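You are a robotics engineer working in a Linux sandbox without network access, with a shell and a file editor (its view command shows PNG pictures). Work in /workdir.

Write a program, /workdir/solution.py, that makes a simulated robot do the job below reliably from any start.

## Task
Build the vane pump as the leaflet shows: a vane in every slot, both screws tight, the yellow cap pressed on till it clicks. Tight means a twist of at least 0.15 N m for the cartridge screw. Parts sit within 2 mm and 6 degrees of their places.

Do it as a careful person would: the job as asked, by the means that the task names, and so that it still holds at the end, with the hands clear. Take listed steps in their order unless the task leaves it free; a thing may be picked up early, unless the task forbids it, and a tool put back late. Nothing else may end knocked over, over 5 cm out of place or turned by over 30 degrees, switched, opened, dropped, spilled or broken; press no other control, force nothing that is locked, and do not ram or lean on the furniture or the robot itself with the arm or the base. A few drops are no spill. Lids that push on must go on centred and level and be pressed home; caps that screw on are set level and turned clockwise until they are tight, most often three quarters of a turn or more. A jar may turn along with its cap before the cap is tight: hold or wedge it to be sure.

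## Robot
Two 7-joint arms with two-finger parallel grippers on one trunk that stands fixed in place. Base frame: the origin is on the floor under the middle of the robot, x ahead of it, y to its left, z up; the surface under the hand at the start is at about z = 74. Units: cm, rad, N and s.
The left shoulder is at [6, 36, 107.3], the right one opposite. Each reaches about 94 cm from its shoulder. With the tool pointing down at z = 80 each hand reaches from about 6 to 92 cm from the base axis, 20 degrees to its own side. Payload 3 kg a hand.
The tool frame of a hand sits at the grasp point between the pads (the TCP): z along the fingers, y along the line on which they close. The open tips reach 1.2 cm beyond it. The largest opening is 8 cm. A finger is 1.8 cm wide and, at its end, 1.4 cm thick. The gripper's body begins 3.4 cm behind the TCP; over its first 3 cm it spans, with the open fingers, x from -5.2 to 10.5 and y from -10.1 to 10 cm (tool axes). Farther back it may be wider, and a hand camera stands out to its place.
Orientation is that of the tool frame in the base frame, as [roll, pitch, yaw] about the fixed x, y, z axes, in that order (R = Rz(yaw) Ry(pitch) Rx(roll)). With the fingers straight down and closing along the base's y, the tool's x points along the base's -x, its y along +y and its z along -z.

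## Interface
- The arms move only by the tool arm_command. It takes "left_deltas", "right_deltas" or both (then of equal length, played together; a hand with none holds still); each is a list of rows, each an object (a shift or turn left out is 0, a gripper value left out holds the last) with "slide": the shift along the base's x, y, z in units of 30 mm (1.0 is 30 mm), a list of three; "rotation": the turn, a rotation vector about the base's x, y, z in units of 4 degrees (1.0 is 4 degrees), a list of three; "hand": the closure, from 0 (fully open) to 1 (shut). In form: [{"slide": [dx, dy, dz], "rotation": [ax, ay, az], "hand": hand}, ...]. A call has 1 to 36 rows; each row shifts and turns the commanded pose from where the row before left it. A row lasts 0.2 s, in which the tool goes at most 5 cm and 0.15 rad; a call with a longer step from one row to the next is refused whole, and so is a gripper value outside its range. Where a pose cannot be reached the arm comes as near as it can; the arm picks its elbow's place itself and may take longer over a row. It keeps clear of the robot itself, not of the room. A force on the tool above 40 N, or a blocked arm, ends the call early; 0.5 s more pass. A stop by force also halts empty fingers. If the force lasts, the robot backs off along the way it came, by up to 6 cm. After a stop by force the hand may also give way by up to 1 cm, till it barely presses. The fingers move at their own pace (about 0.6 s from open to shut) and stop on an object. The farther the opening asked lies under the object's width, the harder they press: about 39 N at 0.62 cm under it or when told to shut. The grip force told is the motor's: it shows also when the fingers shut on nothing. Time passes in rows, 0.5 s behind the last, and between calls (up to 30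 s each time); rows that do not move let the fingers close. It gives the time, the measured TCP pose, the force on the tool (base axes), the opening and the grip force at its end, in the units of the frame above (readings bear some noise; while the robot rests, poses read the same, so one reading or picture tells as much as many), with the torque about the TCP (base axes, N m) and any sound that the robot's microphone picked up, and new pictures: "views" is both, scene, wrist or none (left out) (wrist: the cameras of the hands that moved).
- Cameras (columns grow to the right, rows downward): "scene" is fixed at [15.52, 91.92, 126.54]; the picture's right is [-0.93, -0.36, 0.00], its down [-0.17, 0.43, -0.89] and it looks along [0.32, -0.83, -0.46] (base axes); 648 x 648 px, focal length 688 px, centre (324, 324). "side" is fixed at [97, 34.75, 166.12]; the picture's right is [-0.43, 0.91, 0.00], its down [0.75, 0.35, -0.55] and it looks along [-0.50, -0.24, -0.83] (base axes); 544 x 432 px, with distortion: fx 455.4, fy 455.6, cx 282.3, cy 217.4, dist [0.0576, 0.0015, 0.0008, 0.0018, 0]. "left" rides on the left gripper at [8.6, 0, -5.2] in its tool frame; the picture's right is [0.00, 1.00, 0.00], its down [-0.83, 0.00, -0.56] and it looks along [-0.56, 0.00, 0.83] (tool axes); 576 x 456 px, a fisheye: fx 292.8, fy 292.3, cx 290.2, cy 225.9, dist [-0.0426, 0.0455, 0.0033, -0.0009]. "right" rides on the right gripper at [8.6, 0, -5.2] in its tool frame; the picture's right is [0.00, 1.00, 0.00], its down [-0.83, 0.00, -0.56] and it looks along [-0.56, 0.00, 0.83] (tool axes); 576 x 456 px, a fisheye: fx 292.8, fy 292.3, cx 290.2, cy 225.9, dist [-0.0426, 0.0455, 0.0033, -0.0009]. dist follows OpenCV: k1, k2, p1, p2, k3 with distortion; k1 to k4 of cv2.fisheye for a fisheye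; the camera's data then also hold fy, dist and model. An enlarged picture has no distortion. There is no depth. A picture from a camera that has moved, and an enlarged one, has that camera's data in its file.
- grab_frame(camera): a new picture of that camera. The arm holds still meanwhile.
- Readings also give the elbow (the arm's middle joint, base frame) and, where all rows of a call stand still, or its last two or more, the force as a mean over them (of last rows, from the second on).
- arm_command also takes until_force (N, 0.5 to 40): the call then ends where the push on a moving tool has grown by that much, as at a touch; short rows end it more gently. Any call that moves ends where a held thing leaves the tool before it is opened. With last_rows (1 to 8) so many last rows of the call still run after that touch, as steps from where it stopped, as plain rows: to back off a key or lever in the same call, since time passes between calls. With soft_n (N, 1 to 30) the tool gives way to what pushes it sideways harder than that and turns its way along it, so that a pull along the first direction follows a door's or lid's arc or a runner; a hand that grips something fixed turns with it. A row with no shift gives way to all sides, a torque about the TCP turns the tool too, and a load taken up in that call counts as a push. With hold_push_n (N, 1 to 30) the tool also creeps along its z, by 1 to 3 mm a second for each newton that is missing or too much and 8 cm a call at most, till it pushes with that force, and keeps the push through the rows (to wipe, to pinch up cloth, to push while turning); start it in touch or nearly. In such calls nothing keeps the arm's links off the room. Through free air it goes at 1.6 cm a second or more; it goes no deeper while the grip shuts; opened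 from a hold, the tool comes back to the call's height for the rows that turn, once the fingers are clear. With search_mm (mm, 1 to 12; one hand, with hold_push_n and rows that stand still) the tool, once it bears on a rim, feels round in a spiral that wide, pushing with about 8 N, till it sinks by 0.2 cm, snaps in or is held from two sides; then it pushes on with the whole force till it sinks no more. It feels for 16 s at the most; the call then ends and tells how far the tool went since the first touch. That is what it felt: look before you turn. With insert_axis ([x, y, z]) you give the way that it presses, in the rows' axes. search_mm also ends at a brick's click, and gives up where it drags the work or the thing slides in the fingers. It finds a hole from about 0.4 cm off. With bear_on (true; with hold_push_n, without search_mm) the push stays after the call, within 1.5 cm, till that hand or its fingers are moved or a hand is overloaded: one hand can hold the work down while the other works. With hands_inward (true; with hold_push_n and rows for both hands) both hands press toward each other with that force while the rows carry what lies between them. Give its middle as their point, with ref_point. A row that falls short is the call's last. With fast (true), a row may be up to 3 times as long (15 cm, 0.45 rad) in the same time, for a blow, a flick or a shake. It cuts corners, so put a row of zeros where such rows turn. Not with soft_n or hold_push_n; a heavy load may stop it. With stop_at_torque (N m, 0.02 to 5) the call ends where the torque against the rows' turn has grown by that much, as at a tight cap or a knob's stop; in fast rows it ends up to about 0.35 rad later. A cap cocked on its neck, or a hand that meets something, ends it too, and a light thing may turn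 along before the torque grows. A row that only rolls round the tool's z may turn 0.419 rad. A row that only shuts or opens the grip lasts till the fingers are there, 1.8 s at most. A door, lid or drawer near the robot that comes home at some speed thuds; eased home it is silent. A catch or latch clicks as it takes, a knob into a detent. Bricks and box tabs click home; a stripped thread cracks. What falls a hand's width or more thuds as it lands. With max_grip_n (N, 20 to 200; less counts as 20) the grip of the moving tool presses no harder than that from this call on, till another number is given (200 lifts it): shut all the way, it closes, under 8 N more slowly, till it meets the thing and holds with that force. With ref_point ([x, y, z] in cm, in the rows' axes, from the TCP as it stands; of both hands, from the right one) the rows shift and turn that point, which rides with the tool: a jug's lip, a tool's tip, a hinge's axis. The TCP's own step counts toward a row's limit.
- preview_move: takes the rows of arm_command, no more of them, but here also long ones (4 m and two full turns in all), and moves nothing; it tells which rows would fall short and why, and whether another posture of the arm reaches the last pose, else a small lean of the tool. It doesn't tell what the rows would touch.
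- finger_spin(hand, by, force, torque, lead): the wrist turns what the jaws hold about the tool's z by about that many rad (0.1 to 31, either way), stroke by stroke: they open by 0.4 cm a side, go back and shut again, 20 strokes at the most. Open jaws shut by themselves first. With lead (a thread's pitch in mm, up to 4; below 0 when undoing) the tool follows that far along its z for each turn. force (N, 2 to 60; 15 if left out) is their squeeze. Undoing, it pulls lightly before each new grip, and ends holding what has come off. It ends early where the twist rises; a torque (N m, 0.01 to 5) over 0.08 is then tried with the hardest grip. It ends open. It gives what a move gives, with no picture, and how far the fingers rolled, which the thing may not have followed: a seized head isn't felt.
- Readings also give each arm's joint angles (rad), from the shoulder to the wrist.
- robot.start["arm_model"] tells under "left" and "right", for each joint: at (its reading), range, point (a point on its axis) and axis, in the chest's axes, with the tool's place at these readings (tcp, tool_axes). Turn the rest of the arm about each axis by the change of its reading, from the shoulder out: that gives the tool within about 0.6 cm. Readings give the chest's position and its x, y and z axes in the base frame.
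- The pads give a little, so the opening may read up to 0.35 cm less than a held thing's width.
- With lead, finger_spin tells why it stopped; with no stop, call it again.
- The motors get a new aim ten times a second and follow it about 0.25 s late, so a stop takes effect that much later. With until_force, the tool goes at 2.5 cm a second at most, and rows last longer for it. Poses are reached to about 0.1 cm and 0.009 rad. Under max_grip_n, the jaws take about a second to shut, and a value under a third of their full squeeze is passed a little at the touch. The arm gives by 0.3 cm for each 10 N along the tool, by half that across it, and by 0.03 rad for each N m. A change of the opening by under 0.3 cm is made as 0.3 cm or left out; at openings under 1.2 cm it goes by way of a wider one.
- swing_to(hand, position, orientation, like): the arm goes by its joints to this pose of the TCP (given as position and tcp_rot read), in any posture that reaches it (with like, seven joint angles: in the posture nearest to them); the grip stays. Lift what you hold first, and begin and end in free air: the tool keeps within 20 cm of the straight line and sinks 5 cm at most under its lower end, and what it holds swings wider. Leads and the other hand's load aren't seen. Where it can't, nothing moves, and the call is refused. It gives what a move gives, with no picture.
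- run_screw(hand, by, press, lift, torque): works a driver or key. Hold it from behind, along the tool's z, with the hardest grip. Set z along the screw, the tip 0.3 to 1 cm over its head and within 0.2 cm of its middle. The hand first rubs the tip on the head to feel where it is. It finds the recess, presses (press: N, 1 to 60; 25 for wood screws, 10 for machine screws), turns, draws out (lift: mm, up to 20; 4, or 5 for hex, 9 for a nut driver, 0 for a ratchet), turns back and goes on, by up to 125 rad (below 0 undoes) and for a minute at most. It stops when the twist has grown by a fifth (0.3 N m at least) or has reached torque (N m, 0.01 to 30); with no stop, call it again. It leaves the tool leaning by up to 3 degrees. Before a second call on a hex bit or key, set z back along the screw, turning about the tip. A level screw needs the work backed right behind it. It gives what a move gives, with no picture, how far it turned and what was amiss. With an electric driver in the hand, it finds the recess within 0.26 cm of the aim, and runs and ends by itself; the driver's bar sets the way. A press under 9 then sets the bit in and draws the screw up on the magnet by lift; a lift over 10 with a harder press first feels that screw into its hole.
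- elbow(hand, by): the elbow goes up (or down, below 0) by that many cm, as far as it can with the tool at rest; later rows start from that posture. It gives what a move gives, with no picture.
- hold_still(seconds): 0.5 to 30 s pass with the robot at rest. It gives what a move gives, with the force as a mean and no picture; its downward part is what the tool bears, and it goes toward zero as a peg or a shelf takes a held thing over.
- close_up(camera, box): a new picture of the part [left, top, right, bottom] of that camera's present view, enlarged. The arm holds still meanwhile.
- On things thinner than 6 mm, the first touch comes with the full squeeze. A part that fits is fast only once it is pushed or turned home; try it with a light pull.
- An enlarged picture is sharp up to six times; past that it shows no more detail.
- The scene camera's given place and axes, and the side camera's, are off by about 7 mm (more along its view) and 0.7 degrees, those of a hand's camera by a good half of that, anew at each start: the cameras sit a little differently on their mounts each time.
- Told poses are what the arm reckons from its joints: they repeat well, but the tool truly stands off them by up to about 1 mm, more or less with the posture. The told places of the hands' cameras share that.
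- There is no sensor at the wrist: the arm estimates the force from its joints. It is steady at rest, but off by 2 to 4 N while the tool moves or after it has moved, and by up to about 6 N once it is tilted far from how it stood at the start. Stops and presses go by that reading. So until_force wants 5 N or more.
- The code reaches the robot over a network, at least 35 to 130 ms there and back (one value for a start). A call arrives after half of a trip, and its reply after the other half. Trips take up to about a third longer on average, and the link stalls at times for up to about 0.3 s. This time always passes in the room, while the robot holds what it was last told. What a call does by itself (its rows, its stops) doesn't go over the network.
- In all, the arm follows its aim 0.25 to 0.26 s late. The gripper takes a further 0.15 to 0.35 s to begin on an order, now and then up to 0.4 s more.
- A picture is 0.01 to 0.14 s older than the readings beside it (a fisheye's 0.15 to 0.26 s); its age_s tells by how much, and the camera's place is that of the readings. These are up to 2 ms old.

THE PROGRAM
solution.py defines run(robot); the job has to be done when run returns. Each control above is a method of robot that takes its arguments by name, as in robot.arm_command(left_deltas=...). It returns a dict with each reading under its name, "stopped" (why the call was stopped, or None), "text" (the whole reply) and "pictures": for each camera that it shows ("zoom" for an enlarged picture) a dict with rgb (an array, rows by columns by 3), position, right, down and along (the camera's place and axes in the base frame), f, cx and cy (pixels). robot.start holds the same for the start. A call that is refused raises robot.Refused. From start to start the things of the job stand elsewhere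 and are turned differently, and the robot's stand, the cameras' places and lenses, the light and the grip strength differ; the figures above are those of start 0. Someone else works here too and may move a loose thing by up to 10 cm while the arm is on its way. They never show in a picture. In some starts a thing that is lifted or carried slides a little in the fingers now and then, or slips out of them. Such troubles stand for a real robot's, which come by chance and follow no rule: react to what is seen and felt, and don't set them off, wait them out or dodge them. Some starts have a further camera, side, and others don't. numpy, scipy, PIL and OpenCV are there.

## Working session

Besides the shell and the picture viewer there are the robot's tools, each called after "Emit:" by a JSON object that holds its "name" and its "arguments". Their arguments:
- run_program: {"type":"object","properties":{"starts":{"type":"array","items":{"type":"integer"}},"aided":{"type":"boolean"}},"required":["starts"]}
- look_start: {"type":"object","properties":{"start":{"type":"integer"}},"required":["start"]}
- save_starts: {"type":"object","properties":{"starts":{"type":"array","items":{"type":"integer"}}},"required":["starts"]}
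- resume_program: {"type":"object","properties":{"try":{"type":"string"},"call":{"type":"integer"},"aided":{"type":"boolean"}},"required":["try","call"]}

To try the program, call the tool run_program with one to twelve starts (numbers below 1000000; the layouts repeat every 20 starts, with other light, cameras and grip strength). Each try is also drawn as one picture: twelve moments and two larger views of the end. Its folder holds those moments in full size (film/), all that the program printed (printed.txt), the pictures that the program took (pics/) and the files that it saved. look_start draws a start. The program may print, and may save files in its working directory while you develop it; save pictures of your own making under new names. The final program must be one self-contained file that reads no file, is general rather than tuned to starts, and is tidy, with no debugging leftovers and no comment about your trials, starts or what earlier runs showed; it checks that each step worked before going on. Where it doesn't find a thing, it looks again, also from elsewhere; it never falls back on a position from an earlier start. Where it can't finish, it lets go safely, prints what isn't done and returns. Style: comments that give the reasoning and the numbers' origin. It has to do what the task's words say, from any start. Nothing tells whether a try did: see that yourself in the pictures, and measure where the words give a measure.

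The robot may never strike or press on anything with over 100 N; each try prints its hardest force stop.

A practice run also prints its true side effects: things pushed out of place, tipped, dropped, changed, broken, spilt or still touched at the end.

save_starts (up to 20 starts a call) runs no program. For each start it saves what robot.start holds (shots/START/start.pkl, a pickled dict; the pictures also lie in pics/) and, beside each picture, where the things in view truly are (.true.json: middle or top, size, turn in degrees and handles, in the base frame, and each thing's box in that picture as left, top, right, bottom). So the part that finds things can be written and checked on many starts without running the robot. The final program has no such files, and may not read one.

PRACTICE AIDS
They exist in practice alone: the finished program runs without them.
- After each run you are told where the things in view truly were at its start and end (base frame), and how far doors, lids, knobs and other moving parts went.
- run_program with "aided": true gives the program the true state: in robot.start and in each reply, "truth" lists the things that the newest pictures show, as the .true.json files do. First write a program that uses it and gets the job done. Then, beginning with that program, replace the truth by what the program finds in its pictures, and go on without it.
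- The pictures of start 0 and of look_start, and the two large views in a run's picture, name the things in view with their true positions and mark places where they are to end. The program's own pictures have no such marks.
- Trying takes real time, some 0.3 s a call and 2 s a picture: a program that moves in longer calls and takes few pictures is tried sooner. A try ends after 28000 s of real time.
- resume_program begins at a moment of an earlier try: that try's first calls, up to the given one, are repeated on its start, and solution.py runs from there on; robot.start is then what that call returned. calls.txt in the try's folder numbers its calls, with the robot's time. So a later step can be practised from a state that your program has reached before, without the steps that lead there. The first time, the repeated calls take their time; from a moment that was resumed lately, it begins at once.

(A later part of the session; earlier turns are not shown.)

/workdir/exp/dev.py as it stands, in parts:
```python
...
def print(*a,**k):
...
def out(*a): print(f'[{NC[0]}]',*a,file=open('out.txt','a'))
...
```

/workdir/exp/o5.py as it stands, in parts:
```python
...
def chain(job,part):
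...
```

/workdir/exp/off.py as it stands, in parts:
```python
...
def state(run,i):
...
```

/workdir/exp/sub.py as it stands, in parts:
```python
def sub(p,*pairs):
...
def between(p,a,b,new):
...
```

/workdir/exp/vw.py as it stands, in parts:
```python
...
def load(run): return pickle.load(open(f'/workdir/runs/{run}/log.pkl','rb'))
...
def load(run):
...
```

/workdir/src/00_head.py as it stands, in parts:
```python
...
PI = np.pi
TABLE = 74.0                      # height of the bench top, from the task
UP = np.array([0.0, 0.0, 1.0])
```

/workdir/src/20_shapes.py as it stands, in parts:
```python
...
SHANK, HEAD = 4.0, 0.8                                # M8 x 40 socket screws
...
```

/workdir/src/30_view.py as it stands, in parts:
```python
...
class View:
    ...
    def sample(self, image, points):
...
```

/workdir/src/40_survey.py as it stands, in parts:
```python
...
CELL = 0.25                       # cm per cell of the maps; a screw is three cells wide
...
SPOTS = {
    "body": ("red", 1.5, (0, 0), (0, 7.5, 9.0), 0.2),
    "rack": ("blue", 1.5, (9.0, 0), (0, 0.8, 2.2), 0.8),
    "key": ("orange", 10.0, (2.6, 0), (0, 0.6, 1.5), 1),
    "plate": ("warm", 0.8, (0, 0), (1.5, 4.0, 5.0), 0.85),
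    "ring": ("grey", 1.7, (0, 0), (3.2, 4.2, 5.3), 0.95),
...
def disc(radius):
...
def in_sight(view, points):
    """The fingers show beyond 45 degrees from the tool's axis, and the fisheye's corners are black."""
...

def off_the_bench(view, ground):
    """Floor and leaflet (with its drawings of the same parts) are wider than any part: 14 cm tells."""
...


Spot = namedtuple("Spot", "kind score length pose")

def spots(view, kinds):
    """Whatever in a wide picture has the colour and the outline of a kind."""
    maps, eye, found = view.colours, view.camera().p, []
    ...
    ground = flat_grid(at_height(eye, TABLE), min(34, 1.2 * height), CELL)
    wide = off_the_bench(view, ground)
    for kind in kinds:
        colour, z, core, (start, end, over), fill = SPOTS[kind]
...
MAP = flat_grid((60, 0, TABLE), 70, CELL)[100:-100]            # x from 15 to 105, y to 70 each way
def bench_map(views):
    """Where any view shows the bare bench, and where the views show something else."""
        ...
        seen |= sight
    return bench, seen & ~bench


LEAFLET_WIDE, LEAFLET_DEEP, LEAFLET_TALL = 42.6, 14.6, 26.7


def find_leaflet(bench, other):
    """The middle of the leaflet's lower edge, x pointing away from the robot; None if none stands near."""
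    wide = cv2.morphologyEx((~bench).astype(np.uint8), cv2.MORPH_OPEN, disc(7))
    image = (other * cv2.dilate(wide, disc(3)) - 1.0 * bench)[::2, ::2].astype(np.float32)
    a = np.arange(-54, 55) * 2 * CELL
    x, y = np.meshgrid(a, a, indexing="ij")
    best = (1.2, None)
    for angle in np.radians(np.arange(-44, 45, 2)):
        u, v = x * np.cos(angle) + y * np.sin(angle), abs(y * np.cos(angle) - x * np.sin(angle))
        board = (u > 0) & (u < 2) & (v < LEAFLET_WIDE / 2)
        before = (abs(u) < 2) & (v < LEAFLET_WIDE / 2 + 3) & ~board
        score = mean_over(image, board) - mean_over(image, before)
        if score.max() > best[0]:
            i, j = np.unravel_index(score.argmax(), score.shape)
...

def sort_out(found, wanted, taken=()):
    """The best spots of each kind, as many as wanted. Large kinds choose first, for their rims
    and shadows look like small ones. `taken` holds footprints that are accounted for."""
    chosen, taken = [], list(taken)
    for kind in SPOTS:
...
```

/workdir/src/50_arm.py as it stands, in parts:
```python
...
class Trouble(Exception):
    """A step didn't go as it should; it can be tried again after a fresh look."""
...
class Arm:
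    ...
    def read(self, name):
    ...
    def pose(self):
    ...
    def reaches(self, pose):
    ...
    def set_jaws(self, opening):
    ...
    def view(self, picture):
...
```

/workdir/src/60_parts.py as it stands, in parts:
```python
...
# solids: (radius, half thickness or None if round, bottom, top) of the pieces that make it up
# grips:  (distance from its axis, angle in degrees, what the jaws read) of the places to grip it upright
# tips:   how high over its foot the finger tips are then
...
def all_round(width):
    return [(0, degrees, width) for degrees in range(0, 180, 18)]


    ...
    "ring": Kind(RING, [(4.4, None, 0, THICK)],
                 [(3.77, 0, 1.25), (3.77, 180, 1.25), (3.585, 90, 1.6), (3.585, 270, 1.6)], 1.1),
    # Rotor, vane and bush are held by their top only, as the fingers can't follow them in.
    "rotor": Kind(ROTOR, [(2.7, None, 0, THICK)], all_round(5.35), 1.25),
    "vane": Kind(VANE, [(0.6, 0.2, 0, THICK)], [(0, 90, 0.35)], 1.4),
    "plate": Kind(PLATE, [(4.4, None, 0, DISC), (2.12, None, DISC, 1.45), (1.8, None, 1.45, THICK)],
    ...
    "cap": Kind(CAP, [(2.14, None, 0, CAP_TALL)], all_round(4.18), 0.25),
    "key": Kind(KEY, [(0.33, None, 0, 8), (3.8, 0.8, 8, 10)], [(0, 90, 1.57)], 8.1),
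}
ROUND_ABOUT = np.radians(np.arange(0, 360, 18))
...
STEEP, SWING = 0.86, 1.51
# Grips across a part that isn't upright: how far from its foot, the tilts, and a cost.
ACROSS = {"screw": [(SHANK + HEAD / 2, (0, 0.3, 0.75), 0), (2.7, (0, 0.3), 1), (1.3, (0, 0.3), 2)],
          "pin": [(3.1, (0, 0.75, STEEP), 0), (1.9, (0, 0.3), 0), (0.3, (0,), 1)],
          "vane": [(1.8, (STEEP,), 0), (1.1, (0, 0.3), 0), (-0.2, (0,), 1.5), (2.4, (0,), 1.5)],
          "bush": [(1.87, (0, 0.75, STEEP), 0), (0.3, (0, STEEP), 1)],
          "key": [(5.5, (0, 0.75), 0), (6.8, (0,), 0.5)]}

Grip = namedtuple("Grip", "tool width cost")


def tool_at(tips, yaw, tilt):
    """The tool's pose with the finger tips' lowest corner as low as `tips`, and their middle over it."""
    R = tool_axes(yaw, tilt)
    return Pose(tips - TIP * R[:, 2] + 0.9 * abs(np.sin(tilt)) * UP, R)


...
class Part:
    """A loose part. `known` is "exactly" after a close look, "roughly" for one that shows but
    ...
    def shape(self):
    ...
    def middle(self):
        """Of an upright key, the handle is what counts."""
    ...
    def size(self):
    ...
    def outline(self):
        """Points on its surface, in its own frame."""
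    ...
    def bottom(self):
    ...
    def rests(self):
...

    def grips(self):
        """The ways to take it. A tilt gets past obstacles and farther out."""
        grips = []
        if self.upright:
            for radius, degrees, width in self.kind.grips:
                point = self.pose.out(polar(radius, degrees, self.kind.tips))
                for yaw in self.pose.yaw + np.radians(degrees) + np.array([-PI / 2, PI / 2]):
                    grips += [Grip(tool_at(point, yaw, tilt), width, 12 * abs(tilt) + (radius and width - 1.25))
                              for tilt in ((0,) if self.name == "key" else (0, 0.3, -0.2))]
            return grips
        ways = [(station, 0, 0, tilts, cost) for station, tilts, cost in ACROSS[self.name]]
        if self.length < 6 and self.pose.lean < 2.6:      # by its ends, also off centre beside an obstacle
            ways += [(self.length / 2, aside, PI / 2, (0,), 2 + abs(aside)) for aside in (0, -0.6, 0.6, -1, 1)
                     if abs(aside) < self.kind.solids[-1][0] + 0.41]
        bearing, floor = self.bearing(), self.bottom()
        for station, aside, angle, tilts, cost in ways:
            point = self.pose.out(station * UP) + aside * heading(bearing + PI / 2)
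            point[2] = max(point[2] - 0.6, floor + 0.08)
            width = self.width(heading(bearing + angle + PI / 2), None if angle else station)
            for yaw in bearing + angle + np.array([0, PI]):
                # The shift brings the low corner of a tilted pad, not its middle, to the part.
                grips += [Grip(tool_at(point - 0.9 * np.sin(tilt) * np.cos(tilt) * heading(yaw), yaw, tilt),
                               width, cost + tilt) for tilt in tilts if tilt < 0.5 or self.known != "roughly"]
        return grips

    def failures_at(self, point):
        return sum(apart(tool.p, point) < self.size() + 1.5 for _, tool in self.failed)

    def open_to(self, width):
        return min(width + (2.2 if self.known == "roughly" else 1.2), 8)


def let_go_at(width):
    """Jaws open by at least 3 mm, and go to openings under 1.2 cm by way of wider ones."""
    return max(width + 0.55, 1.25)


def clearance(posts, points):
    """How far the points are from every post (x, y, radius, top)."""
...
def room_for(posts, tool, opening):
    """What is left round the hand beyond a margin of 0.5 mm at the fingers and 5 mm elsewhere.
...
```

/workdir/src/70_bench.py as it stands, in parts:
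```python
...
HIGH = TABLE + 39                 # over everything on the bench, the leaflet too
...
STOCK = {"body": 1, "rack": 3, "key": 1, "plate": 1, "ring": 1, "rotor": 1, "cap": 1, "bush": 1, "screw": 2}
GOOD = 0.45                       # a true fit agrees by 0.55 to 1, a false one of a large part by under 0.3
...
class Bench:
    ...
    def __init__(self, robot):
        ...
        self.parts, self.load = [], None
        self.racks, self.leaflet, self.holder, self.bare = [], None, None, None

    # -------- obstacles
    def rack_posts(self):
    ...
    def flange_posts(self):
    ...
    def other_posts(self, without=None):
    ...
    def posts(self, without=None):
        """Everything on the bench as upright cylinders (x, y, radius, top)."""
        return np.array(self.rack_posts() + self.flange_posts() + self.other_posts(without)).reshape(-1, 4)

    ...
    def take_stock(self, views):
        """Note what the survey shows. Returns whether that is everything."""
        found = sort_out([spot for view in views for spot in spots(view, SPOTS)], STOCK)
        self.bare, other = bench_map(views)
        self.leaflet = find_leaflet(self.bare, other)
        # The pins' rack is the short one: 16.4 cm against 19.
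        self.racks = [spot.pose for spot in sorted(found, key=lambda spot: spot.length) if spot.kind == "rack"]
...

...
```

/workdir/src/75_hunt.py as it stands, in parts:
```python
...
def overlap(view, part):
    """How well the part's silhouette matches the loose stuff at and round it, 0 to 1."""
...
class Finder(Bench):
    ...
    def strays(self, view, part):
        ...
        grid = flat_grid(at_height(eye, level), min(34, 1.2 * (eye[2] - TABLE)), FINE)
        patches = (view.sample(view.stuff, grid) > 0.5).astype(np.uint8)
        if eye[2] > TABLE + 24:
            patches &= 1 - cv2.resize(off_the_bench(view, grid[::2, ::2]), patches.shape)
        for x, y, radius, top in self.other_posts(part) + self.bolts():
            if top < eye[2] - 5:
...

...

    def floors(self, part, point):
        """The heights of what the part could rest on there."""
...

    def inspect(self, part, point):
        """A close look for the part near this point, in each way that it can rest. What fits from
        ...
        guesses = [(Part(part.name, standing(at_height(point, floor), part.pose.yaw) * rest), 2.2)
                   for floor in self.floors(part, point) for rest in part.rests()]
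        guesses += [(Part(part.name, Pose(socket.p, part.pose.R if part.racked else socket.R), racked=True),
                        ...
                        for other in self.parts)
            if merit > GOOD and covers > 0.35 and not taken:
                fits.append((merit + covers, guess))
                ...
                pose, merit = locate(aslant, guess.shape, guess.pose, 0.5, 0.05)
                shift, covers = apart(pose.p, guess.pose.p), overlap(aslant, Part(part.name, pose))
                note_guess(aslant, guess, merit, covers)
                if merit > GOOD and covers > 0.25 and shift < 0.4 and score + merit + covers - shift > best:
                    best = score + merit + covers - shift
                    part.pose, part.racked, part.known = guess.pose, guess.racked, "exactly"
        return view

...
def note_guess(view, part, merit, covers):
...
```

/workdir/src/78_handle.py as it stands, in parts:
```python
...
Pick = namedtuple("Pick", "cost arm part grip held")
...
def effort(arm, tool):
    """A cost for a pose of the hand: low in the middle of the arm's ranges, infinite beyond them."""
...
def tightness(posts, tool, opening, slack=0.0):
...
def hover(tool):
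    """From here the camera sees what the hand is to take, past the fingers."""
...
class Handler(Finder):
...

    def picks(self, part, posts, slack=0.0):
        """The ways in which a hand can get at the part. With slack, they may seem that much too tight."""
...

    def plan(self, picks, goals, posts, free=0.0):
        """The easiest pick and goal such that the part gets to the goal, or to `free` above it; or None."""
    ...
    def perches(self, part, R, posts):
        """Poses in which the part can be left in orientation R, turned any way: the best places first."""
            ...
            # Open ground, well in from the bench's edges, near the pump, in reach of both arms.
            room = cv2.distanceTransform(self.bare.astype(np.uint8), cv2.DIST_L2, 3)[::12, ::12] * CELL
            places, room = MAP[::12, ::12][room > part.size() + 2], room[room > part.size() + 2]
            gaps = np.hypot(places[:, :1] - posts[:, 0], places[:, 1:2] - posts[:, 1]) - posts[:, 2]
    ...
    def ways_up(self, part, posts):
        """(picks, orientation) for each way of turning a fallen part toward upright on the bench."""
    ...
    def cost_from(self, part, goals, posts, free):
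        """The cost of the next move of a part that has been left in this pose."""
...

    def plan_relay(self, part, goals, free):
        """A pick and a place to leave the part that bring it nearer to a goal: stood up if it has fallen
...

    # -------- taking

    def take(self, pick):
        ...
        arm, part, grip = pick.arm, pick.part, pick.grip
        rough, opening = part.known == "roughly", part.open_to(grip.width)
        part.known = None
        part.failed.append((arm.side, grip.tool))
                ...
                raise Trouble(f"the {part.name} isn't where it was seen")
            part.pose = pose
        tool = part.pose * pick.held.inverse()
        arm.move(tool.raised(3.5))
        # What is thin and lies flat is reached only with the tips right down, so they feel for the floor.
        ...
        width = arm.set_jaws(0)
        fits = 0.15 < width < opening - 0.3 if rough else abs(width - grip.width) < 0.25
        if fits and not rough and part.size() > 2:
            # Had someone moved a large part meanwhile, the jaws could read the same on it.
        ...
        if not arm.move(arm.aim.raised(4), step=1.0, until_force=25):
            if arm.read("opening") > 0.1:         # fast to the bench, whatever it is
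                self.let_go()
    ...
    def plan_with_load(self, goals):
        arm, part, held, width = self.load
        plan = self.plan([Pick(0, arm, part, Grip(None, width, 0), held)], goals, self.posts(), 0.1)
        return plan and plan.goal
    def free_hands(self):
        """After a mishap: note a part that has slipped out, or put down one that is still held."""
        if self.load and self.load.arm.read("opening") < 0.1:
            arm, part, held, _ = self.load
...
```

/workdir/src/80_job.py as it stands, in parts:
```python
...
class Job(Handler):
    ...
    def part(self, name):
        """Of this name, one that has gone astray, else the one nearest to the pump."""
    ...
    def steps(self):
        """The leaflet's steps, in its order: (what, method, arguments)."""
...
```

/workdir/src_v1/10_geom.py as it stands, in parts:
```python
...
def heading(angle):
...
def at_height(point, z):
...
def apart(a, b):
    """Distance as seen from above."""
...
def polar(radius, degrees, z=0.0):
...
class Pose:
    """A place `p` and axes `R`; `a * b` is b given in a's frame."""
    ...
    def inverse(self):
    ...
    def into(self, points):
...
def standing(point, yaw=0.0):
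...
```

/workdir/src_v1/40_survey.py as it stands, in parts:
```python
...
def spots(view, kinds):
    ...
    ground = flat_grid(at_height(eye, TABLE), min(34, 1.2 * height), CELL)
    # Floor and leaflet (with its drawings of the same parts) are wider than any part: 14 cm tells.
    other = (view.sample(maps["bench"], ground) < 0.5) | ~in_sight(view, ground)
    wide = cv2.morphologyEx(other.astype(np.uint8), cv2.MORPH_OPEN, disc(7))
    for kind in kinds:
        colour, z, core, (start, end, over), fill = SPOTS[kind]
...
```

View /workdir/m1.png

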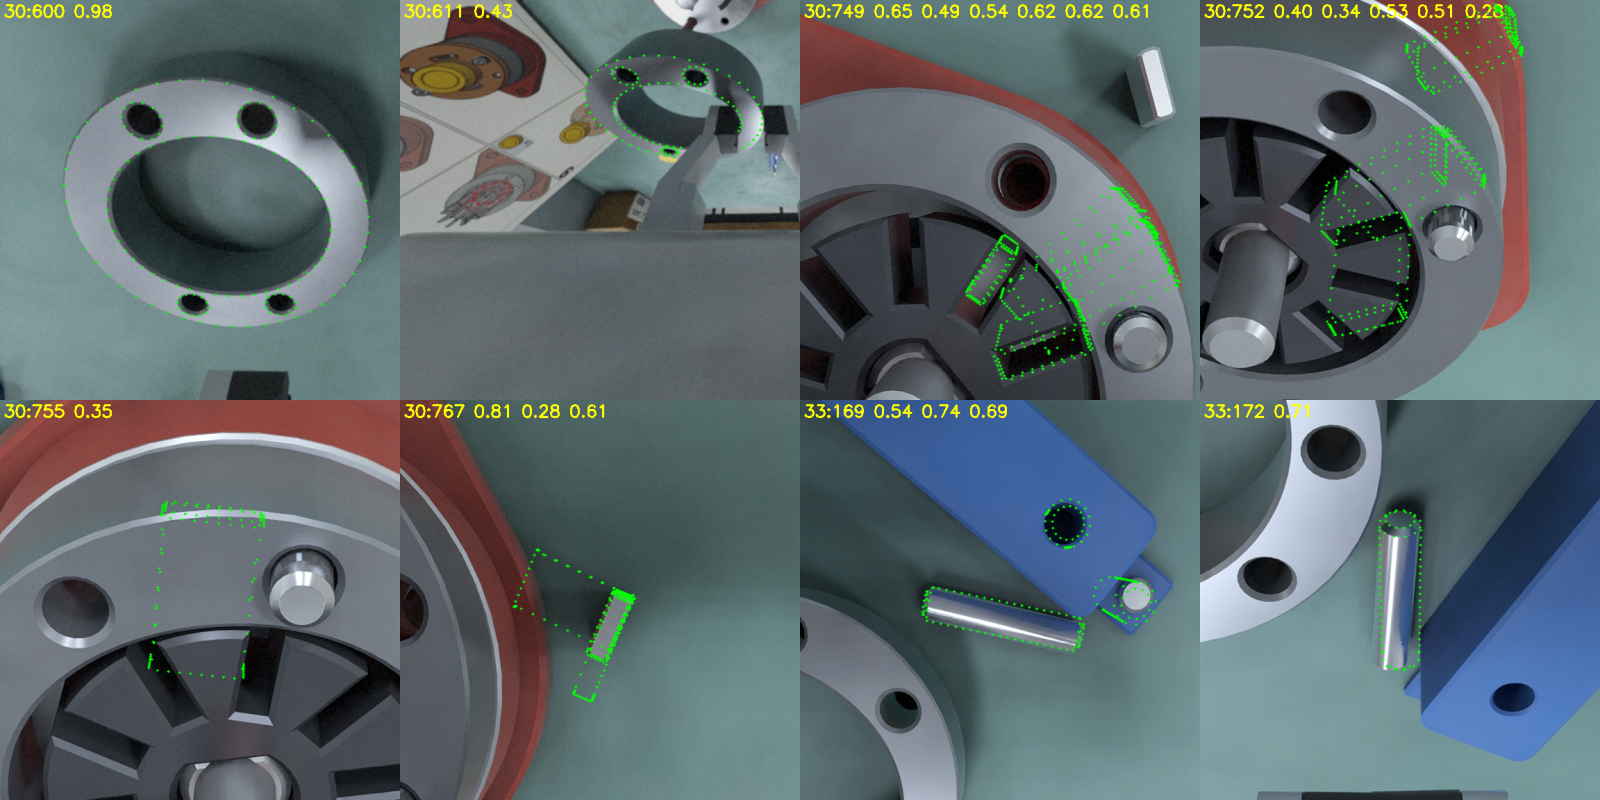

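```bash
cd /workdir && cat > /tmp/e.py <<'E'
exec(open('/workdir/exp/sub.py').read())
# ---- work area
between('40_survey.py','LEAFLET_WIDE, LEAFLET_DEEP','LEAFLET_WIDE, LEAFLET_DEEP, LEAFLET_TALL = 42.6','') if False else None
sub('40_survey.py','''    return bench, seen & ~bench

''','''    return bench, seen & ~bench


# From the bench's near edge on. The work lies in its front 45 cm; boxes and bins begin at 60.
WORK_DEEP, BACK = 52, 58


def work_area(bench):
    """The x of the bench's near edge, and a map of the bench top on which the work lies."""
    edge = MAP[np.argmax(bench.mean(axis=1) > 0.4), 0, 0]
    top = cv2.morphologyEx((bench & (MAP[..., 0] >= edge)).astype(np.uint8), cv2.MORPH_CLOSE, disc(8))
    return edge, (top > 0) & (MAP[..., 0] < edge + WORK_DEEP) & (abs(MAP[..., 1]) < 62)


def on_map(mask, points):
    cells = np.rint((np.asarray(points)[..., :2] - MAP[0, 0, :2]) / CELL).astype(int)
    return mask[tuple(np.moveaxis(np.clip(cells, 0, np.array(mask.shape) - 1), -1, 0))]

''')
s=open('/workdir/src/40_survey.py').read()
a=s.index('def off_the_bench'); b=s.index('Spot = namedtuple('); open('/workdir/src/40_survey.py','w').write(s[:a]+s[b:])
sub('40_survey.py','''    wide = off_the_bench(view, ground)
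''','''    # Floor and leaflet (with its drawings of the same parts) are wider than any part: 14 cm tells.
    other = (view.sample(maps["bench"], ground) < 0.5) | ~in_sight(view, ground)
    wide = cv2.morphologyEx(other.astype(np.uint8), cv2.MORPH_OPEN, disc(7))
''','''def sort_out(found, wanted, taken=()):''','def sort_out(found, wanted):',''' `taken` holds footprints that are accounted for.''','','chosen, taken = [], list(taken)','chosen, taken = [], []')
sub('70_bench.py','''        found = sort_out([spot for view in views for spot in spots(view, SPOTS)], STOCK)
        self.bare, other = bench_map(views)
        self.leaflet = find_leaflet(self.bare, other)
''','''        bench, other = bench_map(views)
        self.leaflet = find_leaflet(bench, other)
        self.edge, self.area = work_area(bench)
        found = [spot for view in views for spot in spots(view, SPOTS) if on_map(self.area, spot.pose.p)]
        found = sort_out(found, STOCK)
''','''        self.racks, self.leaflet, self.holder, self.bare = [], None, None, None
''','''        self.racks, self.leaflet, self.holder = [], None, None
        self.edge, self.area = None, None
''','''        return np.array(self.rack_posts() + self.flange_posts() + self.other_posts(without)).reshape(-1, 4)''',
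'''        back = [(self.edge + BACK + 8, y, 8, HIGH - 4) for y in range(-80, 81, 4)]
        return np.array(self.rack_posts() + self.flange_posts() + self.other_posts(without) + back)''')
sub('75_hunt.py','''        patches = (view.sample(view.stuff, grid) > 0.5).astype(np.uint8)
        if eye[2] > TABLE + 24:
            patches &= 1 - cv2.resize(off_the_bench(view, grid[::2, ::2]), patches.shape)
''','''        patches = ((view.sample(view.stuff, grid) > 0.5) & on_map(self.area, grid)).astype(np.uint8)
''','''                if merit > GOOD and covers > 0.25 and shift < 0.4 and score + merit + covers - shift > best:
                    best = score + merit + covers - shift
''','''                if merit > GOOD and shift < 0.4 and score + merit - shift > best:
                    best = score + merit - shift
''','''                shift, covers = apart(pose.p, guess.pose.p), overlap(aslant, Part(part.name, pose))
                note_guess(aslant, guess, merit, covers)
''','''                shift = apart(pose.p, guess.pose.p)
                note_guess(aslant, guess, merit, -shift)
''','''            if merit > GOOD and covers > 0.35 and not taken:''','''            borne = guess.racked or np.min(abs(self.floors(part, guess.middle(), 0.5) - guess.bottom())) < 0.1
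            if merit > GOOD and covers > 0.35 and borne and not taken:''',
'''for floor in self.floors(part, point) for rest''','''for floor in self.floors(part, point, 2.2) for rest''')
between('75_hunt.py','    def floors(','    def inspect(','''    def floors(self, part, point, within):
        """The heights of what the part could rest on within that distance of a point."""
        loose = [post for other in self.parts if other is not part and not other.racked for post in other.posts()]
        fixed = [post for post in map(tuple, self.posts(without=part)) if post not in loose]
        heights = set()
        for place in [point] + [point + within * heading(angle) for angle in ROUND_ABOUT[::2]]:
            # A loose thing may have been moved, and a ring is hollow: the bench counts there, too.
            for posts in (fixed, fixed + loose):
                under = [top for x, y, radius, top in posts if radius > 0.9 and apart((x, y), place) < radius]
                heights.add(round(max(under, default=TABLE), 2))
        return np.array(sorted(heights))

''')
sub('78_handle.py','''            room = cv2.distanceTransform(self.bare.astype(np.uint8), cv2.DIST_L2, 3)[::12, ::12] * CELL
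''','''            room = cv2.distanceTransform(self.area.astype(np.uint8), cv2.DIST_L2, 3)[::12, ::12] * CELL
''')
# ---- grips
between('60_parts.py','# Grips across a part','def tool_at(','''# Grips across a part that isn't upright: how far from its foot, the tilts, and a cost.
# A vane's width may lie between the very edges of the pads.
ACROSS = {"screw": [(SHANK + HEAD / 2, (0, 0.3, 0.75), 0), (2.7, (0, 0.3), 1), (1.3, (0, 0.3, 0.6), 2)],
          "pin": [(3.1, (0, 0.3, 0.75, STEEP), 0), (1.9, (0, 0.3), 0), (0.3, (0, 0.6), 1)],
          "vane": [(1.8, (0.6, STEEP), 0), (1.1, (0, 0.3), 0), (-0.2, (0, 0.3), 1.5), (2.4, (0, 0.3), 1.5)],
          "bush": [(1.87, (0, 0.3, 0.75, STEEP), 0), (0.3, (0, STEEP), 1)],
          "key": [(5.5, (0, 0.3, 0.75), 0), (6.8, (0,), 0.5)]}

# width: what the jaws will read; opening: how wide they come down
Grip = namedtuple("Grip", "tool width opening cost")


''')
between('60_parts.py','    def grips(self):','def let_go_at(','''    def grips(self):
        """The ways to take it. A tilt gets past obstacles and farther out."""
        ways = []
        if self.upright:
            for radius, degrees, width, cost in self.kind.grips:
                point = self.pose.out(polar(radius, degrees, self.kind.tips))
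                ways += [(tool_at(point, self.pose.yaw + np.radians(degrees + side), tilt), width, cost + 12 * abs(tilt))
                         for side in (-90, 90) for tilt in ((0,) if self.name == "key" else (0, 0.3, -0.2, 0.6))]
        else:
            places = [(station, 0, 0, tilts, cost) for station, tilts, cost in ACROSS[self.name]]
            if self.length < 6 and self.pose.lean < 2.6:  # by its ends, also off centre beside an obstacle
                places += [(self.length / 2, aside, PI / 2, (0, 0.3, 0.6), 2 + abs(aside))
                           for aside in (0, -0.6, 0.6, -1, 1) if abs(aside) < self.kind.solids[-1][0] + 0.41]
            bearing, floor = self.bearing(), self.bottom()
            for station, aside, angle, tilts, cost in places:
                point = self.pose.out(station * UP) + aside * heading(bearing + PI / 2)
                point[2] = max(point[2] - 0.6, floor + 0.08)
                width = self.width(heading(bearing + angle + PI / 2), None if angle else station)
                # The shift brings the low corner of a tilted pad, not its middle, to the part.
                ways += [(tool_at(point - 0.45 * np.sin(2 * tilt) * heading(yaw), yaw, tilt), width, cost + tilt)
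                         for yaw in bearing + angle + np.array([0, PI]) for tilt in tilts]
        spare = 2.2 if self.known == "roughly" else 1.2
        return [Grip(tool, width, min(width + spare, 8), cost) for tool, width, cost in ways]

    def turned(self, angle):
        """The part as it would be if turned about its middle. Jaws that come askew turn it so."""
        pivot = standing(self.middle())
        return Part(self.name, pivot * standing((0, 0, 0), angle) * pivot.inverse() * self.pose,
                    known="exactly", failed=self.failed)

    def failures_at(self, point):
        return sum(apart(tool.p, point) < self.size() + 1.5 for _, tool in self.failed)


''')
sub('60_parts.py','''return [(0, degrees, width) for''','''return [(0, degrees, width, 0) for''',
'''[(3.77, 0, 1.25), (3.77, 180, 1.25), (3.585, 90, 1.6), (3.585, 270, 1.6)]''','''[(3.77, 0, 1.25, 0), (3.77, 180, 1.25, 0), (3.585, 90, 1.6, 0.4), (3.585, 270, 1.6, 0.4)]''',
'''[(0, 90, 0.35)]''','''[(0, 90, 0.35, 0), (0, 0, 1.15, 20)]''','''[(0, 90, 1.57)]''','''[(0, 90, 1.57, 0)]''',
'''what the jaws read) of the places''','''what the jaws read, a cost) of places''')
between('78_handle.py','    def picks(','    def plan(','''    def picks(self, part, posts, slack=0.0, askew=0.0):
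        """The ways in which a hand can get at the part. With slack, they may seem that much too tight.
        With askew, the jaws come at that angle to it and turn it as they shut."""
        picks, taken = [], part.turned(askew) if askew else part
        for grip in taken.grips():
            if askew:
                x, y, _ = grip.tool.into(part.pose.out(part.outline())).T
                grip = grip._replace(opening=min(2 * abs(y).max() + 0.6, 8), cost=grip.cost + 3 * abs(askew))
                if abs(x).min() > 0.9 and x.min() * x.max() > 0:
                    continue
            efforts = [effort(arm, grip.tool) if arm.reaches(hover(grip.tool)) else np.inf for arm in self.arms]
            tight = tightness(posts, grip.tool, grip.opening, slack) if min(efforts) < np.inf else np.inf
            if tight == np.inf or room_for(posts, hover(grip.tool), grip.opening) < 0:
                continue
            for arm, cost in zip(self.arms, efforts):
                for side, tool in part.failed:
                    alike = apart(tool.p, grip.tool.p) < 0.5 and abs(tool.R[:, 1] @ grip.tool.R[:, 1]) > 0.9
                    cost += 0.5 * (side == arm.side) + 2.5 * alike
                if cost < np.inf:
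                    picks.append(Pick(cost + tight + grip.cost, arm, part, grip, grip.tool.inverse() * taken.pose))
        return picks

''')
between('78_handle.py','    def plan_relay(','    # -------- taking','''    def ways_out(self, part, posts):
        """(picks, orientation) for moving a part on the bench, from the most useful way to the last resort."""
        if part.known == "exactly" and not part.ready:
            yield from self.ways_up(part, posts)
        yield self.picks(part, posts), part.pose.R
        for slack in (0, 0.5):
            angles = (0, 0.3, -0.3, 0.6, -0.6) if part.name in ACROSS and not part.racked else (0,)
            yield [pick for askew in angles for pick in self.picks(part, posts, slack, askew)], part.pose.R

    def plan_relay(self, part, goals, free):
        """A pick and a place to leave the part that bring it nearer to a goal: stood up if it has fallen
        over, else as it is, where it is easier to get at or where the other hand can take it."""
        posts = self.posts(without=part)
        unsure = part.known == "roughly" or part.pose.lean > 2.6
        for picks, R in self.ways_out(part, posts):
            found = []
            for poses in self.perches(part, R, posts) if picks else ():
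                plans = sorted(filter(None, (self.plan(picks, [pose], posts) for pose in poses)), key=lambda plan: plan.cost)
                for plan in plans[:1 if part.upright and not part.shape.period else None]:
                    cost = 0 if unsure else self.cost_from(Part(part.name, plan.goal, known="exactly"), goals, posts, free)
                    found += [plan._replace(cost=plan.cost + cost)] * int(cost < np.inf)
                if len(found) > 5:
                    break
            if found:
                return min(found, key=lambda plan: plan.cost)
        part.known = None
        part.failed.append((None, Pose(part.middle())))
        raise Trouble(f"no hand gets at the {part.name}")

''')
sub('78_handle.py','''        rough, opening = part.known == "roughly", part.open_to(grip.width)
''','''        rough, opening, tool = part.known == "roughly", grip.opening, grip.tool
''','''            part.pose = pose
        tool = part.pose * pick.held.inverse()
''','''            tool = pose * part.pose.inverse() * tool
        part.pose = tool * pick.held
''','''        fits = 0.15 < width < opening - 0.3 if rough else abs(width - grip.width) < 0.25
''','''        sure = opening < grip.width + 1.21
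        fits = abs(width - grip.width) < 0.25 if sure else 0.15 < width < opening - 0.3
''','''        if fits and not rough and part.size() > 2:''','''        if fits and part.upright and not rough and part.size() > 2:''',
'''            if arm.read("opening") > 0.1:         # fast to the bench, whatever it is''','''            if arm.set_jaws(0) > 0.1:             # fast to the bench, whatever it is''',
'''        if self.load and self.load.arm.read("opening") < 0.1:''','''        if self.load and self.load.arm.set_jaws(0) < 0.1:''','Grip(None, width, 0)','Grip(None, width, None, 0)')
E
python3 /tmp/e.py && cat > exp/o8.py <<'E'
# Monte Carlo: parts dropped between rack and pump; can the planner get them?
exec(open('/workdir/exp/o5.py').read().split("if __name__")[0])
def st(r,i):
    j=state(r,1)
    if j.area is None: j.edge,j.area=work_area(j.bare)
    for s in j.steps()[1:i]:
        if len(s[2])==2: j.parts.remove(j.part(s[0])); j.fitted.append(s[2])
    return j
rng=np.random.default_rng(int(sys.argv[1])); fails=[]; N=0
for r in [f'028_start{s}' for s in range(22,26)]+[f'029_start{s}' for s in range(26,34)]:
    for name,i in [(x,dict(pin=rng.integers(1,3),vane=rng.integers(5,15),bush=16,screw=17)[x]) for x in sys.argv[2:]]:
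        j=st(r,i); src=j.part(name); j.parts.remove(src); posts=j.posts()
        while 1:
            t=rng.uniform(0,.9); xy=src.pose.p*(1-t)+j.pump.p*t+rng.normal(0,2.5,3); R=src.rests(); p=Part(name,standing(at_height(xy,TABLE),rng.uniform(0,6.3))*R[rng.integers(len(R)>2 and rng.random()<.7 or len(R)==2,len(R)) if len(R)>1 else 0],known='exactly')
            o=p.pose.out(p.outline()); o=np.vstack([o,p.middle()]); o[:,2]=TABLE
            if clearance(posts,o)>0 and on_map(j.area,p.middle()): break
        j.parts.append(p); P=p.pose; c=chain(j,p); N+=1
        if 'FAIL' in c or c.count('|')>2 or float(c.split()[-1][:-1])>8: print(r,name,i,P.p[:2].round(1),f'lean {P.lean:.1f} gap {clearance(posts,o):.1f} pump {apart(P.p,j.pump.p):.1f}',c)
print(N)
E
timeout 550 python3 -u exp/o8.py 1 pin vane vane pin vane & timeout 550 python3 -u exp/o8.py 2 bush screw vane pin vane; wait
```

```text
028_start24 bush 16 [37. -6.] lean 3.1 gap 2.7 pump 14.7 r0.86>-0.53 w1.70 (56,-5,l1.75) | l0.00>0.00 w2.54 (53,-6,l1.34) | r0.75>-0.59 w2.54 (57,-4,l0.00) | l0.00>0.00 w2.55 2.3s
029_start31 bush 16 [ 64.7 -12. ] lean 3.1 gap 3.0 pump 11.0 l0.30>0.30 w2.54 (42,-4,l3.14) | l0.86>-0.53 w2.54 (41,-3,l1.75) | l0.00>-0.00 w2.54 (42,-3,l1.34) | l0.75>-0.59 w2.54 (42,-4,l0.00) 1.7s
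60
60
```

```bash
cd /workdir && sed -e 's/if clearance(posts,o)>0 and/if 0<clearance(posts,o)<.4 and/; s/rng.normal(0,2.5,3)/rng.normal(0,4,3)/' exp/o8.py > /tmp/o8b.py; timeout 550 python3 -u /tmp/o8b.py 1 pin vane vane pin vane & timeout 550 python3 -u /tmp/o8b.py 2 bush screw vane pin vane; wait
```

```text
028_start22 bush 16 [61.4 -2.3] lean 3.1 gap 0.3 pump 6.5 r0.30>0.30 w2.54 (54,-16,l3.14) | r0.86>-0.53 w2.54 (53,-16,l1.75) | r0.75>-0.59 w2.54 (54,-16,l0.00) | r0.00>0.00 w2.55 1.3s
028_start23 bush 16 [42.6 -4.1] lean 3.1 gap 0.2 pump 7.3 l0.30>0.30 w2.54 (54,-4,l3.14) | r0.86>-0.53 w1.70 (54,-5,l1.75) | r0.75>-0.59 w2.54 (54,-4,l0.00) | l0.00>0.00 w2.55 1.8s
029_start29 bush 16 [ 63.5 -14. ] lean 3.1 gap 0.1 pump 6.3 l0.30>0.30 w2.54 (48,-7,l3.14) | l0.86>-0.53 w1.70 (47,-6,l1.75) | l0.00>-0.00 w2.54 (49,-6,l1.34) | l0.75>-0.59 w2.54 (48,-7,l0.00) 1.9s
60
60
```

```bash
cd /workdir && ./mk.py -e exp/drop.py
```

```text
(no output)
```

Emit:
{"name": "run_program", "arguments": {"starts": [27,28,29,30,32,33]}}

```text
start 27: the program ran to its end; ended at 4446 s after 2335 calls; force stops 1, the hardest at 40 N; side effects: none; picture: runs/030_start27/film.png
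truly, at the start (base frame, cm): vane pump body middle [45.0, 10.0, 77.9], turned -90.0 degrees; locating pin middle [32.0, -8.4, 76.5], turned -90.0 degrees; locating pin middle [32.0, -12.8, 76.5], turned -90.0 degrees; cam ring middle [44.5, -6.1, 75.1], turned -39.0 degrees; slotted rotor middle [55.7, 29.9, 75.1], turned 112.0 degrees; vane middle [33.0, 27.6, 75.6], turned -90.0 degrees; vane middle [33.0, 31.8, 75.6], turned -90.0 degrees; vane middle [33.0, 36.0, 75.6], turned -90.0 degrees; vane middle [33.0, 40.2, 75.6], turned -90.0 degrees; vane middle [33.0, 44.4, 75.6], turned -90.0 degrees; vane middle [42.0, 27.6, 75.6], turned -90.0 degrees; vane middle [42.0, 31.8, 75.6], turned -90.0 degrees; vane middle [42.0, 36.0, 75.6], turned -90.0 degrees; vane middle [42.0, 40.2, 75.6], turned -90.0 degrees; vane middle [42.0, 44.4, 75.6], turned -90.0 degrees; pressure plate middle [57.8, 11.6, 75.1], turned 42.0 degrees
truly, at the end (base frame, cm): vane pump body middle [45.0, 9.8, 77.9], turned -92.0 degrees; locating pin middle [41.8, 11.4, 78.4], turned -82.0 degrees; locating pin middle [48.2, 8.2, 78.4], turned -59.0 degrees; cam ring middle [45.0, 9.8, 78.7], turned 87.0 degrees; slotted rotor middle [45.0, 9.8, 78.7], turned 88.0 degrees; vane middle [43.8, 11.6, 78.7], turned -55.0 degrees; vane middle [43.0, 9.3, 78.7], turned 16.0 degrees; vane middle [44.9, 7.7, 78.7], turned 88.0 degrees; vane middle [46.9, 9.2, 78.7], turned 160.0 degrees; vane middle [46.3, 11.5, 78.7], turned -128.0 degrees; vane middle [45.1, 11.9, 78.7], turned -92.0 degrees; vane middle [43.0, 10.5, 78.7], turned 160.0 degrees; vane middle [43.7, 8.2, 78.7], turned 52.0 degrees; vane middle [46.2, 8.1, 78.7], turned 123.0 degrees; vane middle [46.9, 10.4, 78.7], turned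 -165.0 degrees; pressure plate middle [45.0, 9.8, 80.9], turned 88.0 degrees
GAVE UP 19 tightening

start 28: the program ran to its end; ended at 1946 s after 1366 calls; force stops 0; side effects: vp dowel1 on the floor; picture: runs/030_start28/film.png
truly, at the start (base frame, cm): vane pump body middle [62.7, 24.9, 77.9], turned 151.0 degrees; locating pin middle [42.0, -23.4, 76.5], turned -90.0 degrees; locating pin middle [42.0, -27.8, 76.5], turned -90.0 degrees; cam ring middle [63.2, 6.4, 75.1], turned -116.0 degrees; slotted rotor middle [43.2, -5.3, 75.1], turned 112.0 degrees; vane middle [43.0, 12.6, 75.6], turned -90.0 degrees; vane middle [43.0, 16.8, 75.6], turned -90.0 degrees; vane middle [43.0, 21.0, 75.6], turned -90.0 degrees; vane middle [43.0, 25.2, 75.6], turned -90.0 degrees; vane middle [43.0, 29.4, 75.6], turned -90.0 degrees; vane middle [52.0, 12.6, 75.6], turned -90.0 degrees; vane middle [52.0, 16.8, 75.6], turned -90.0 degrees; vane middle [52.0, 21.0, 75.6], turned -90.0 degrees; vane middle [52.0, 25.2, 75.6], turned -90.0 degrees; vane middle [52.0, 29.4, 75.6], turned -90.0 degrees; pressure plate middle [58.0, -17.9, 75.1], turned -9.0 degrees
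truly, at the end (base frame, cm): vane pump body middle [62.7, 24.9, 77.9], turned 151.0 degrees; locating pin middle [74.7, -51.5, 0.4], turned -81.0 degrees; locating pin middle [42.0, -27.8, 76.5], turned -90.0 degrees; cam ring middle [63.2, 6.4, 75.1], turned -116.0 degrees; slotted rotor middle [43.2, -5.3, 75.1], turned 112.0 degrees; vane middle [43.0, 12.6, 75.6], turned -90.0 degrees; vane middle [43.0, 16.8, 75.6], turned -90.0 degrees; vane middle [43.0, 21.0, 75.6], turned -90.0 degrees; vane middle [43.0, 25.2, 75.6], turned -90.0 degrees; vane middle [43.0, 29.4, 75.6], turned -90.0 degrees; vane middle [52.0, 12.6, 75.6], turned -90.0 degrees; vane middle [52.0, 16.8, 75.6], turned -90.0 degrees; vane middle [52.0, 21.0, 75.6], turned -90.0 degrees; vane middle [52.0, 25.2, 75.6], turned -90.0 degrees; vane middle [52.0, 29.4, 75.6], turned -90.0 degrees; pressure plate middle [58.0, -17.9, 75.1], turned -9.0 degrees
GAVE UP 1 pin

start 29: the program ran to its end; ended at 2422 s after 1621 calls; force stops 0; side effects: none; picture: runs/030_start29/film.png
truly, at the start (base frame, cm): vane pump body middle [64.6, -7.7, 77.9], turned 151.0 degrees; locating pin middle [47.0, -28.4, 76.5], turned -90.0 degrees; locating pin middle [47.0, -32.8, 76.5], turned -90.0 degrees; cam ring middle [55.8, -28.5, 75.1], turned -78.0 degrees; slotted rotor middle [57.5, 30.6, 75.1], turned 47.0 degrees; vane middle [48.0, 7.6, 75.6], turned -90.0 degrees; vane middle [48.0, 11.8, 75.6], turned -90.0 degrees; vane middle [48.0, 16.0, 75.6], turned -90.0 degrees; vane middle [48.0, 20.2, 75.6], turned -90.0 degrees; vane middle [48.0, 24.4, 75.6], turned -90.0 degrees; vane middle [57.0, 7.6, 75.6], turned -90.0 degrees; vane middle [57.0, 11.8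, 75.6], turned -90.0 degrees; vane middle [57.0, 16.0, 75.6], turned -90.0 degrees; vane middle [57.0, 20.2, 75.6], turned -90.0 degrees; vane middle [57.0, 24.4, 75.6], turned -90.0 degrees; pressure plate middle [70.8, -25.0, 75.1], turned 73.0 degrees
truly, at the end (base frame, cm): vane pump body middle [64.7, -7.8, 77.9], turned 151.0 degrees; locating pin middle [61.8, -9.9, 78.4], turned -86.0 degrees; locating pin middle [67.5, -5.6, 78.4], turned -16.0 degrees; cam ring middle [64.6, -7.7, 78.7], turned -29.0 degrees; slotted rotor middle [64.7, -7.8, 78.7], turned -29.0 degrees; vane middle [63.1, -9.2, 78.7], turned -137.0 degrees; vane middle [65.5, -9.7, 78.7], turned 113.0 degrees; vane middle [66.7, -7.5, 78.7], turned -173.0 degrees; vane middle [66.1, -6.4, 78.7], turned -137.0 degrees; vane middle [63.8, -5.9, 78.7], turned -64.0 degrees; vane middle [62.8, -6.8, 78.7], turned 151.0 degrees; vane middle [62.6, -8.0, 78.7], turned -173.0 degrees; vane middle [64.2, -9.8, 78.7], turned -101.0 degrees; vane middle [66.5, -8.8, 78.7], turned -29.0 degrees; vane middle [65.0, -5.7, 78.7], turned -101.0 degrees; pressure plate middle [69.4, 8.3, 75.1], turned 169.0 degrees
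GAVE UP 15 plate

start 30: the program ran to its end; ended at 1346 s after 976 calls; force stops 0; side effects: none; picture: runs/030_start30/film.png
truly, at the start (base frame, cm): vane pump body middle [49.5, -2.5, 77.9], turned -3.0 degrees; locating pin middle [32.0, -13.4, 76.5], turned -90.0 degrees; locating pin middle [32.0, -17.8, 76.5], turned -90.0 degrees; cam ring middle [33.3, 6.8, 75.1], turned 21.0 degrees; slotted rotor middle [63.3, 46.6, 75.1], turned 50.0 degrees; vane middle [33.0, 22.6, 75.6], turned -90.0 degrees; vane middle [33.0, 26.8, 75.6], turned -90.0 degrees; vane middle [33.0, 31.0, 75.6], turned -90.0 degrees; vane middle [33.0, 35.2, 75.6], turned -90.0 degrees; vane middle [33.0, 39.4, 75.6], turned -90.0 degrees; vane middle [42.0, 22.6, 75.6], turned -90.0 degrees; vane middle [42.0, 26.8, 75.6], turned -90.0 degrees; vane middle [42.0, 31.0, 75.6], turned -90.0 degrees; vane middle [42.0, 35.2, 75.6], turned -90.0 degrees; vane middle [42.0, 39.4, 75.6], turned -90.0 degrees; pressure plate middle [54.3, -21.4, 75.1], turned -53.0 degrees
truly, at the end (base frame, cm): vane pump body middle [49.5, -2.5, 77.9], turned -3.0 degrees; locating pin middle [47.8, -5.7, 78.5], turned -93.0 degrees; locating pin middle [51.0, 0.8, 78.5], turned -93.0 degrees; cam ring middle [51.4, -3.6, 80.3], turned 3.0 degrees; slotted rotor middle [63.3, 46.6, 75.1], turned 50.0 degrees; vane middle [33.0, 22.6, 75.6], turned -90.0 degrees; vane middle [33.0, 26.8, 75.6], turned -90.0 degrees; vane middle [33.0, 31.0, 75.6], turned -90.0 degrees; vane middle [33.0, 35.2, 75.6], turned -90.0 degrees; vane middle [33.0, 39.4, 75.6], turned -90.0 degrees; vane middle [42.0, 22.6, 75.6], turned -90.0 degrees; vane middle [42.0, 26.8, 75.6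], turned -90.0 degrees; vane middle [42.0, 31.0, 75.6], turned -90.0 degrees; vane middle [42.0, 35.2, 75.6], turned -90.0 degrees; vane middle [42.0, 39.4, 75.6], turned -90.0 degrees; pressure plate middle [54.3, -21.4, 75.1], turned -53.0 degrees
GAVE UP 3 ring

start 32: the program ran to its end; ended at 2464 s after 1616 calls; force stops 1, the hardest at 40 N; side effects: none; picture: runs/030_start32/film.png
truly, at the start (base frame, cm): vane pump body middle [59.6, 4.4, 77.9], turned -151.0 degrees; locating pin middle [57.0, -18.4, 76.5], turned -90.0 degrees; locating pin middle [57.0, -22.8, 76.5], turned -90.0 degrees; cam ring middle [67.0, -12.9, 75.1], turned -6.0 degrees; slotted rotor middle [78.1, 1.5, 75.1], turned 73.0 degrees; vane middle [58.0, 17.6, 75.6], turned -90.0 degrees; vane middle [58.0, 21.8, 75.6], turned -90.0 degrees; vane middle [58.0, 26.0, 75.6], turned -90.0 degrees; vane middle [58.0, 30.2, 75.6], turned -90.0 degrees; vane middle [58.0, 34.4, 75.6], turned -90.0 degrees; vane middle [67.0, 17.6, 75.6], turned -90.0 degrees; vane middle [67.0, 21.8, 75.6], turned -90.0 degrees; vane middle [67.0, 26.0, 75.6], turned -90.0 degrees; vane middle [67.0, 30.2, 75.6], turned -90.0 degrees; vane middle [67.0, 34.4, 75.6], turned -90.0 degrees; pressure plate middle [80.5, -18.5, 75.1], turned -44.0 degrees
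truly, at the end (base frame, cm): vane pump body middle [59.4, 4.4, 77.9], turned -151.0 degrees; locating pin middle [59.7, 0.8, 78.4], turned -48.0 degrees; locating pin middle [59.1, 7.9, 78.5], turned 179.0 degrees; cam ring middle [59.4, 4.3, 78.7], turned 30.0 degrees; slotted rotor middle [59.4, 4.4, 78.7], turned 29.0 degrees; vane middle [57.6, 3.4, 78.7], turned 29.0 degrees; vane middle [59.8, 2.3, 78.7], turned -79.0 degrees; vane middle [61.4, 4.1, 78.7], turned 172.0 degrees; vane middle [60.3, 6.3, 78.7], turned -116.0 degrees; vane middle [57.9, 5.7, 78.7], turned -42.0 degrees; vane middle [58.5, 2.5, 78.7], turned -115.0 degrees; vane middle [60.9, 2.9, 78.7], turned -43.0 degrees; vane middle [61.2, 5.3, 78.7], turned 29.0 degrees; vane middle [59.0, 6.4, 78.7], turned -78.0 degrees; vane middle [57.2, 4.6, 78.7], turned -7.0 degrees; pressure plate middle [59.4, 4.4, 80.9], turned 30.0 degrees
GAVE UP 19 tightening

start 33: the program ran to its end; ended at 2953 s after 1344 calls; force stops 0; side effects: none; picture: runs/030_start33/film.png
truly, at the start (base frame, cm): vane pump body middle [49.8, 5.1, 77.9], turned 81.0 degrees; locating pin middle [32.0, -13.4, 76.5], turned -90.0 degrees; locating pin middle [32.0, -17.8, 76.5], turned -90.0 degrees; cam ring middle [40.6, -15.0, 75.1], turned -87.0 degrees; slotted rotor middle [54.6, 48.8, 75.1], turned 40.0 degrees; vane middle [33.0, 22.6, 75.6], turned -90.0 degrees; vane middle [33.0, 26.8, 75.6], turned -90.0 degrees; vane middle [33.0, 31.0, 75.6], turned -90.0 degrees; vane middle [33.0, 35.2, 75.6], turned -90.0 degrees; vane middle [33.0, 39.4, 75.6], turned -90.0 degrees; vane middle [42.0, 22.6, 75.6], turned -90.0 degrees; vane middle [42.0, 26.8, 75.6], turned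 -90.0 degrees; vane middle [42.0, 31.0, 75.6], turned -90.0 degrees; vane middle [42.0, 35.2, 75.6], turned -90.0 degrees; vane middle [42.0, 39.4, 75.6], turned -90.0 degrees; pressure plate middle [53.4, -11.1, 75.1], turned 67.0 degrees
truly, at the end (base frame, cm): vane pump body middle [49.8, 5.2, 77.9], turned 82.0 degrees; locating pin middle [46.8, 7.1, 78.4], turned -109.0 degrees; locating pin middle [52.8, 3.3, 78.4], turned -64.0 degrees; cam ring middle [49.8, 5.1, 78.7], turned -98.0 degrees; slotted rotor middle [49.8, 5.2, 78.7], turned -98.0 degrees; vane middle [47.9, 6.1, 78.7], turned -25.0 degrees; vane middle [48.3, 3.7, 78.7], turned -134.0 degrees; vane middle [49.5, 3.1, 78.7], turned -98.0 degrees; vane middle [52.8, 15.4, 74.2], turned -11.0 degrees; vane middle [51.2, 6.6, 78.7], turned -134.0 degrees; vane middle [50.1, 7.2, 78.7], turned -98.0 degrees; vane middle [51.8, 5.5, 78.7], turned -170.0 degrees; pressure plate middle [49.7, 5.2, 80.9], turned 82.0 degrees; flanged bush middle [49.8, 5.2, 81.3], turned 104.0 degrees; cartridge screw middle [46.3, 4.2, 79.0], turned 171.0 degrees; cartridge screw middle [53.2, 6.1, 79.0], turned 161.0 degrees
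```

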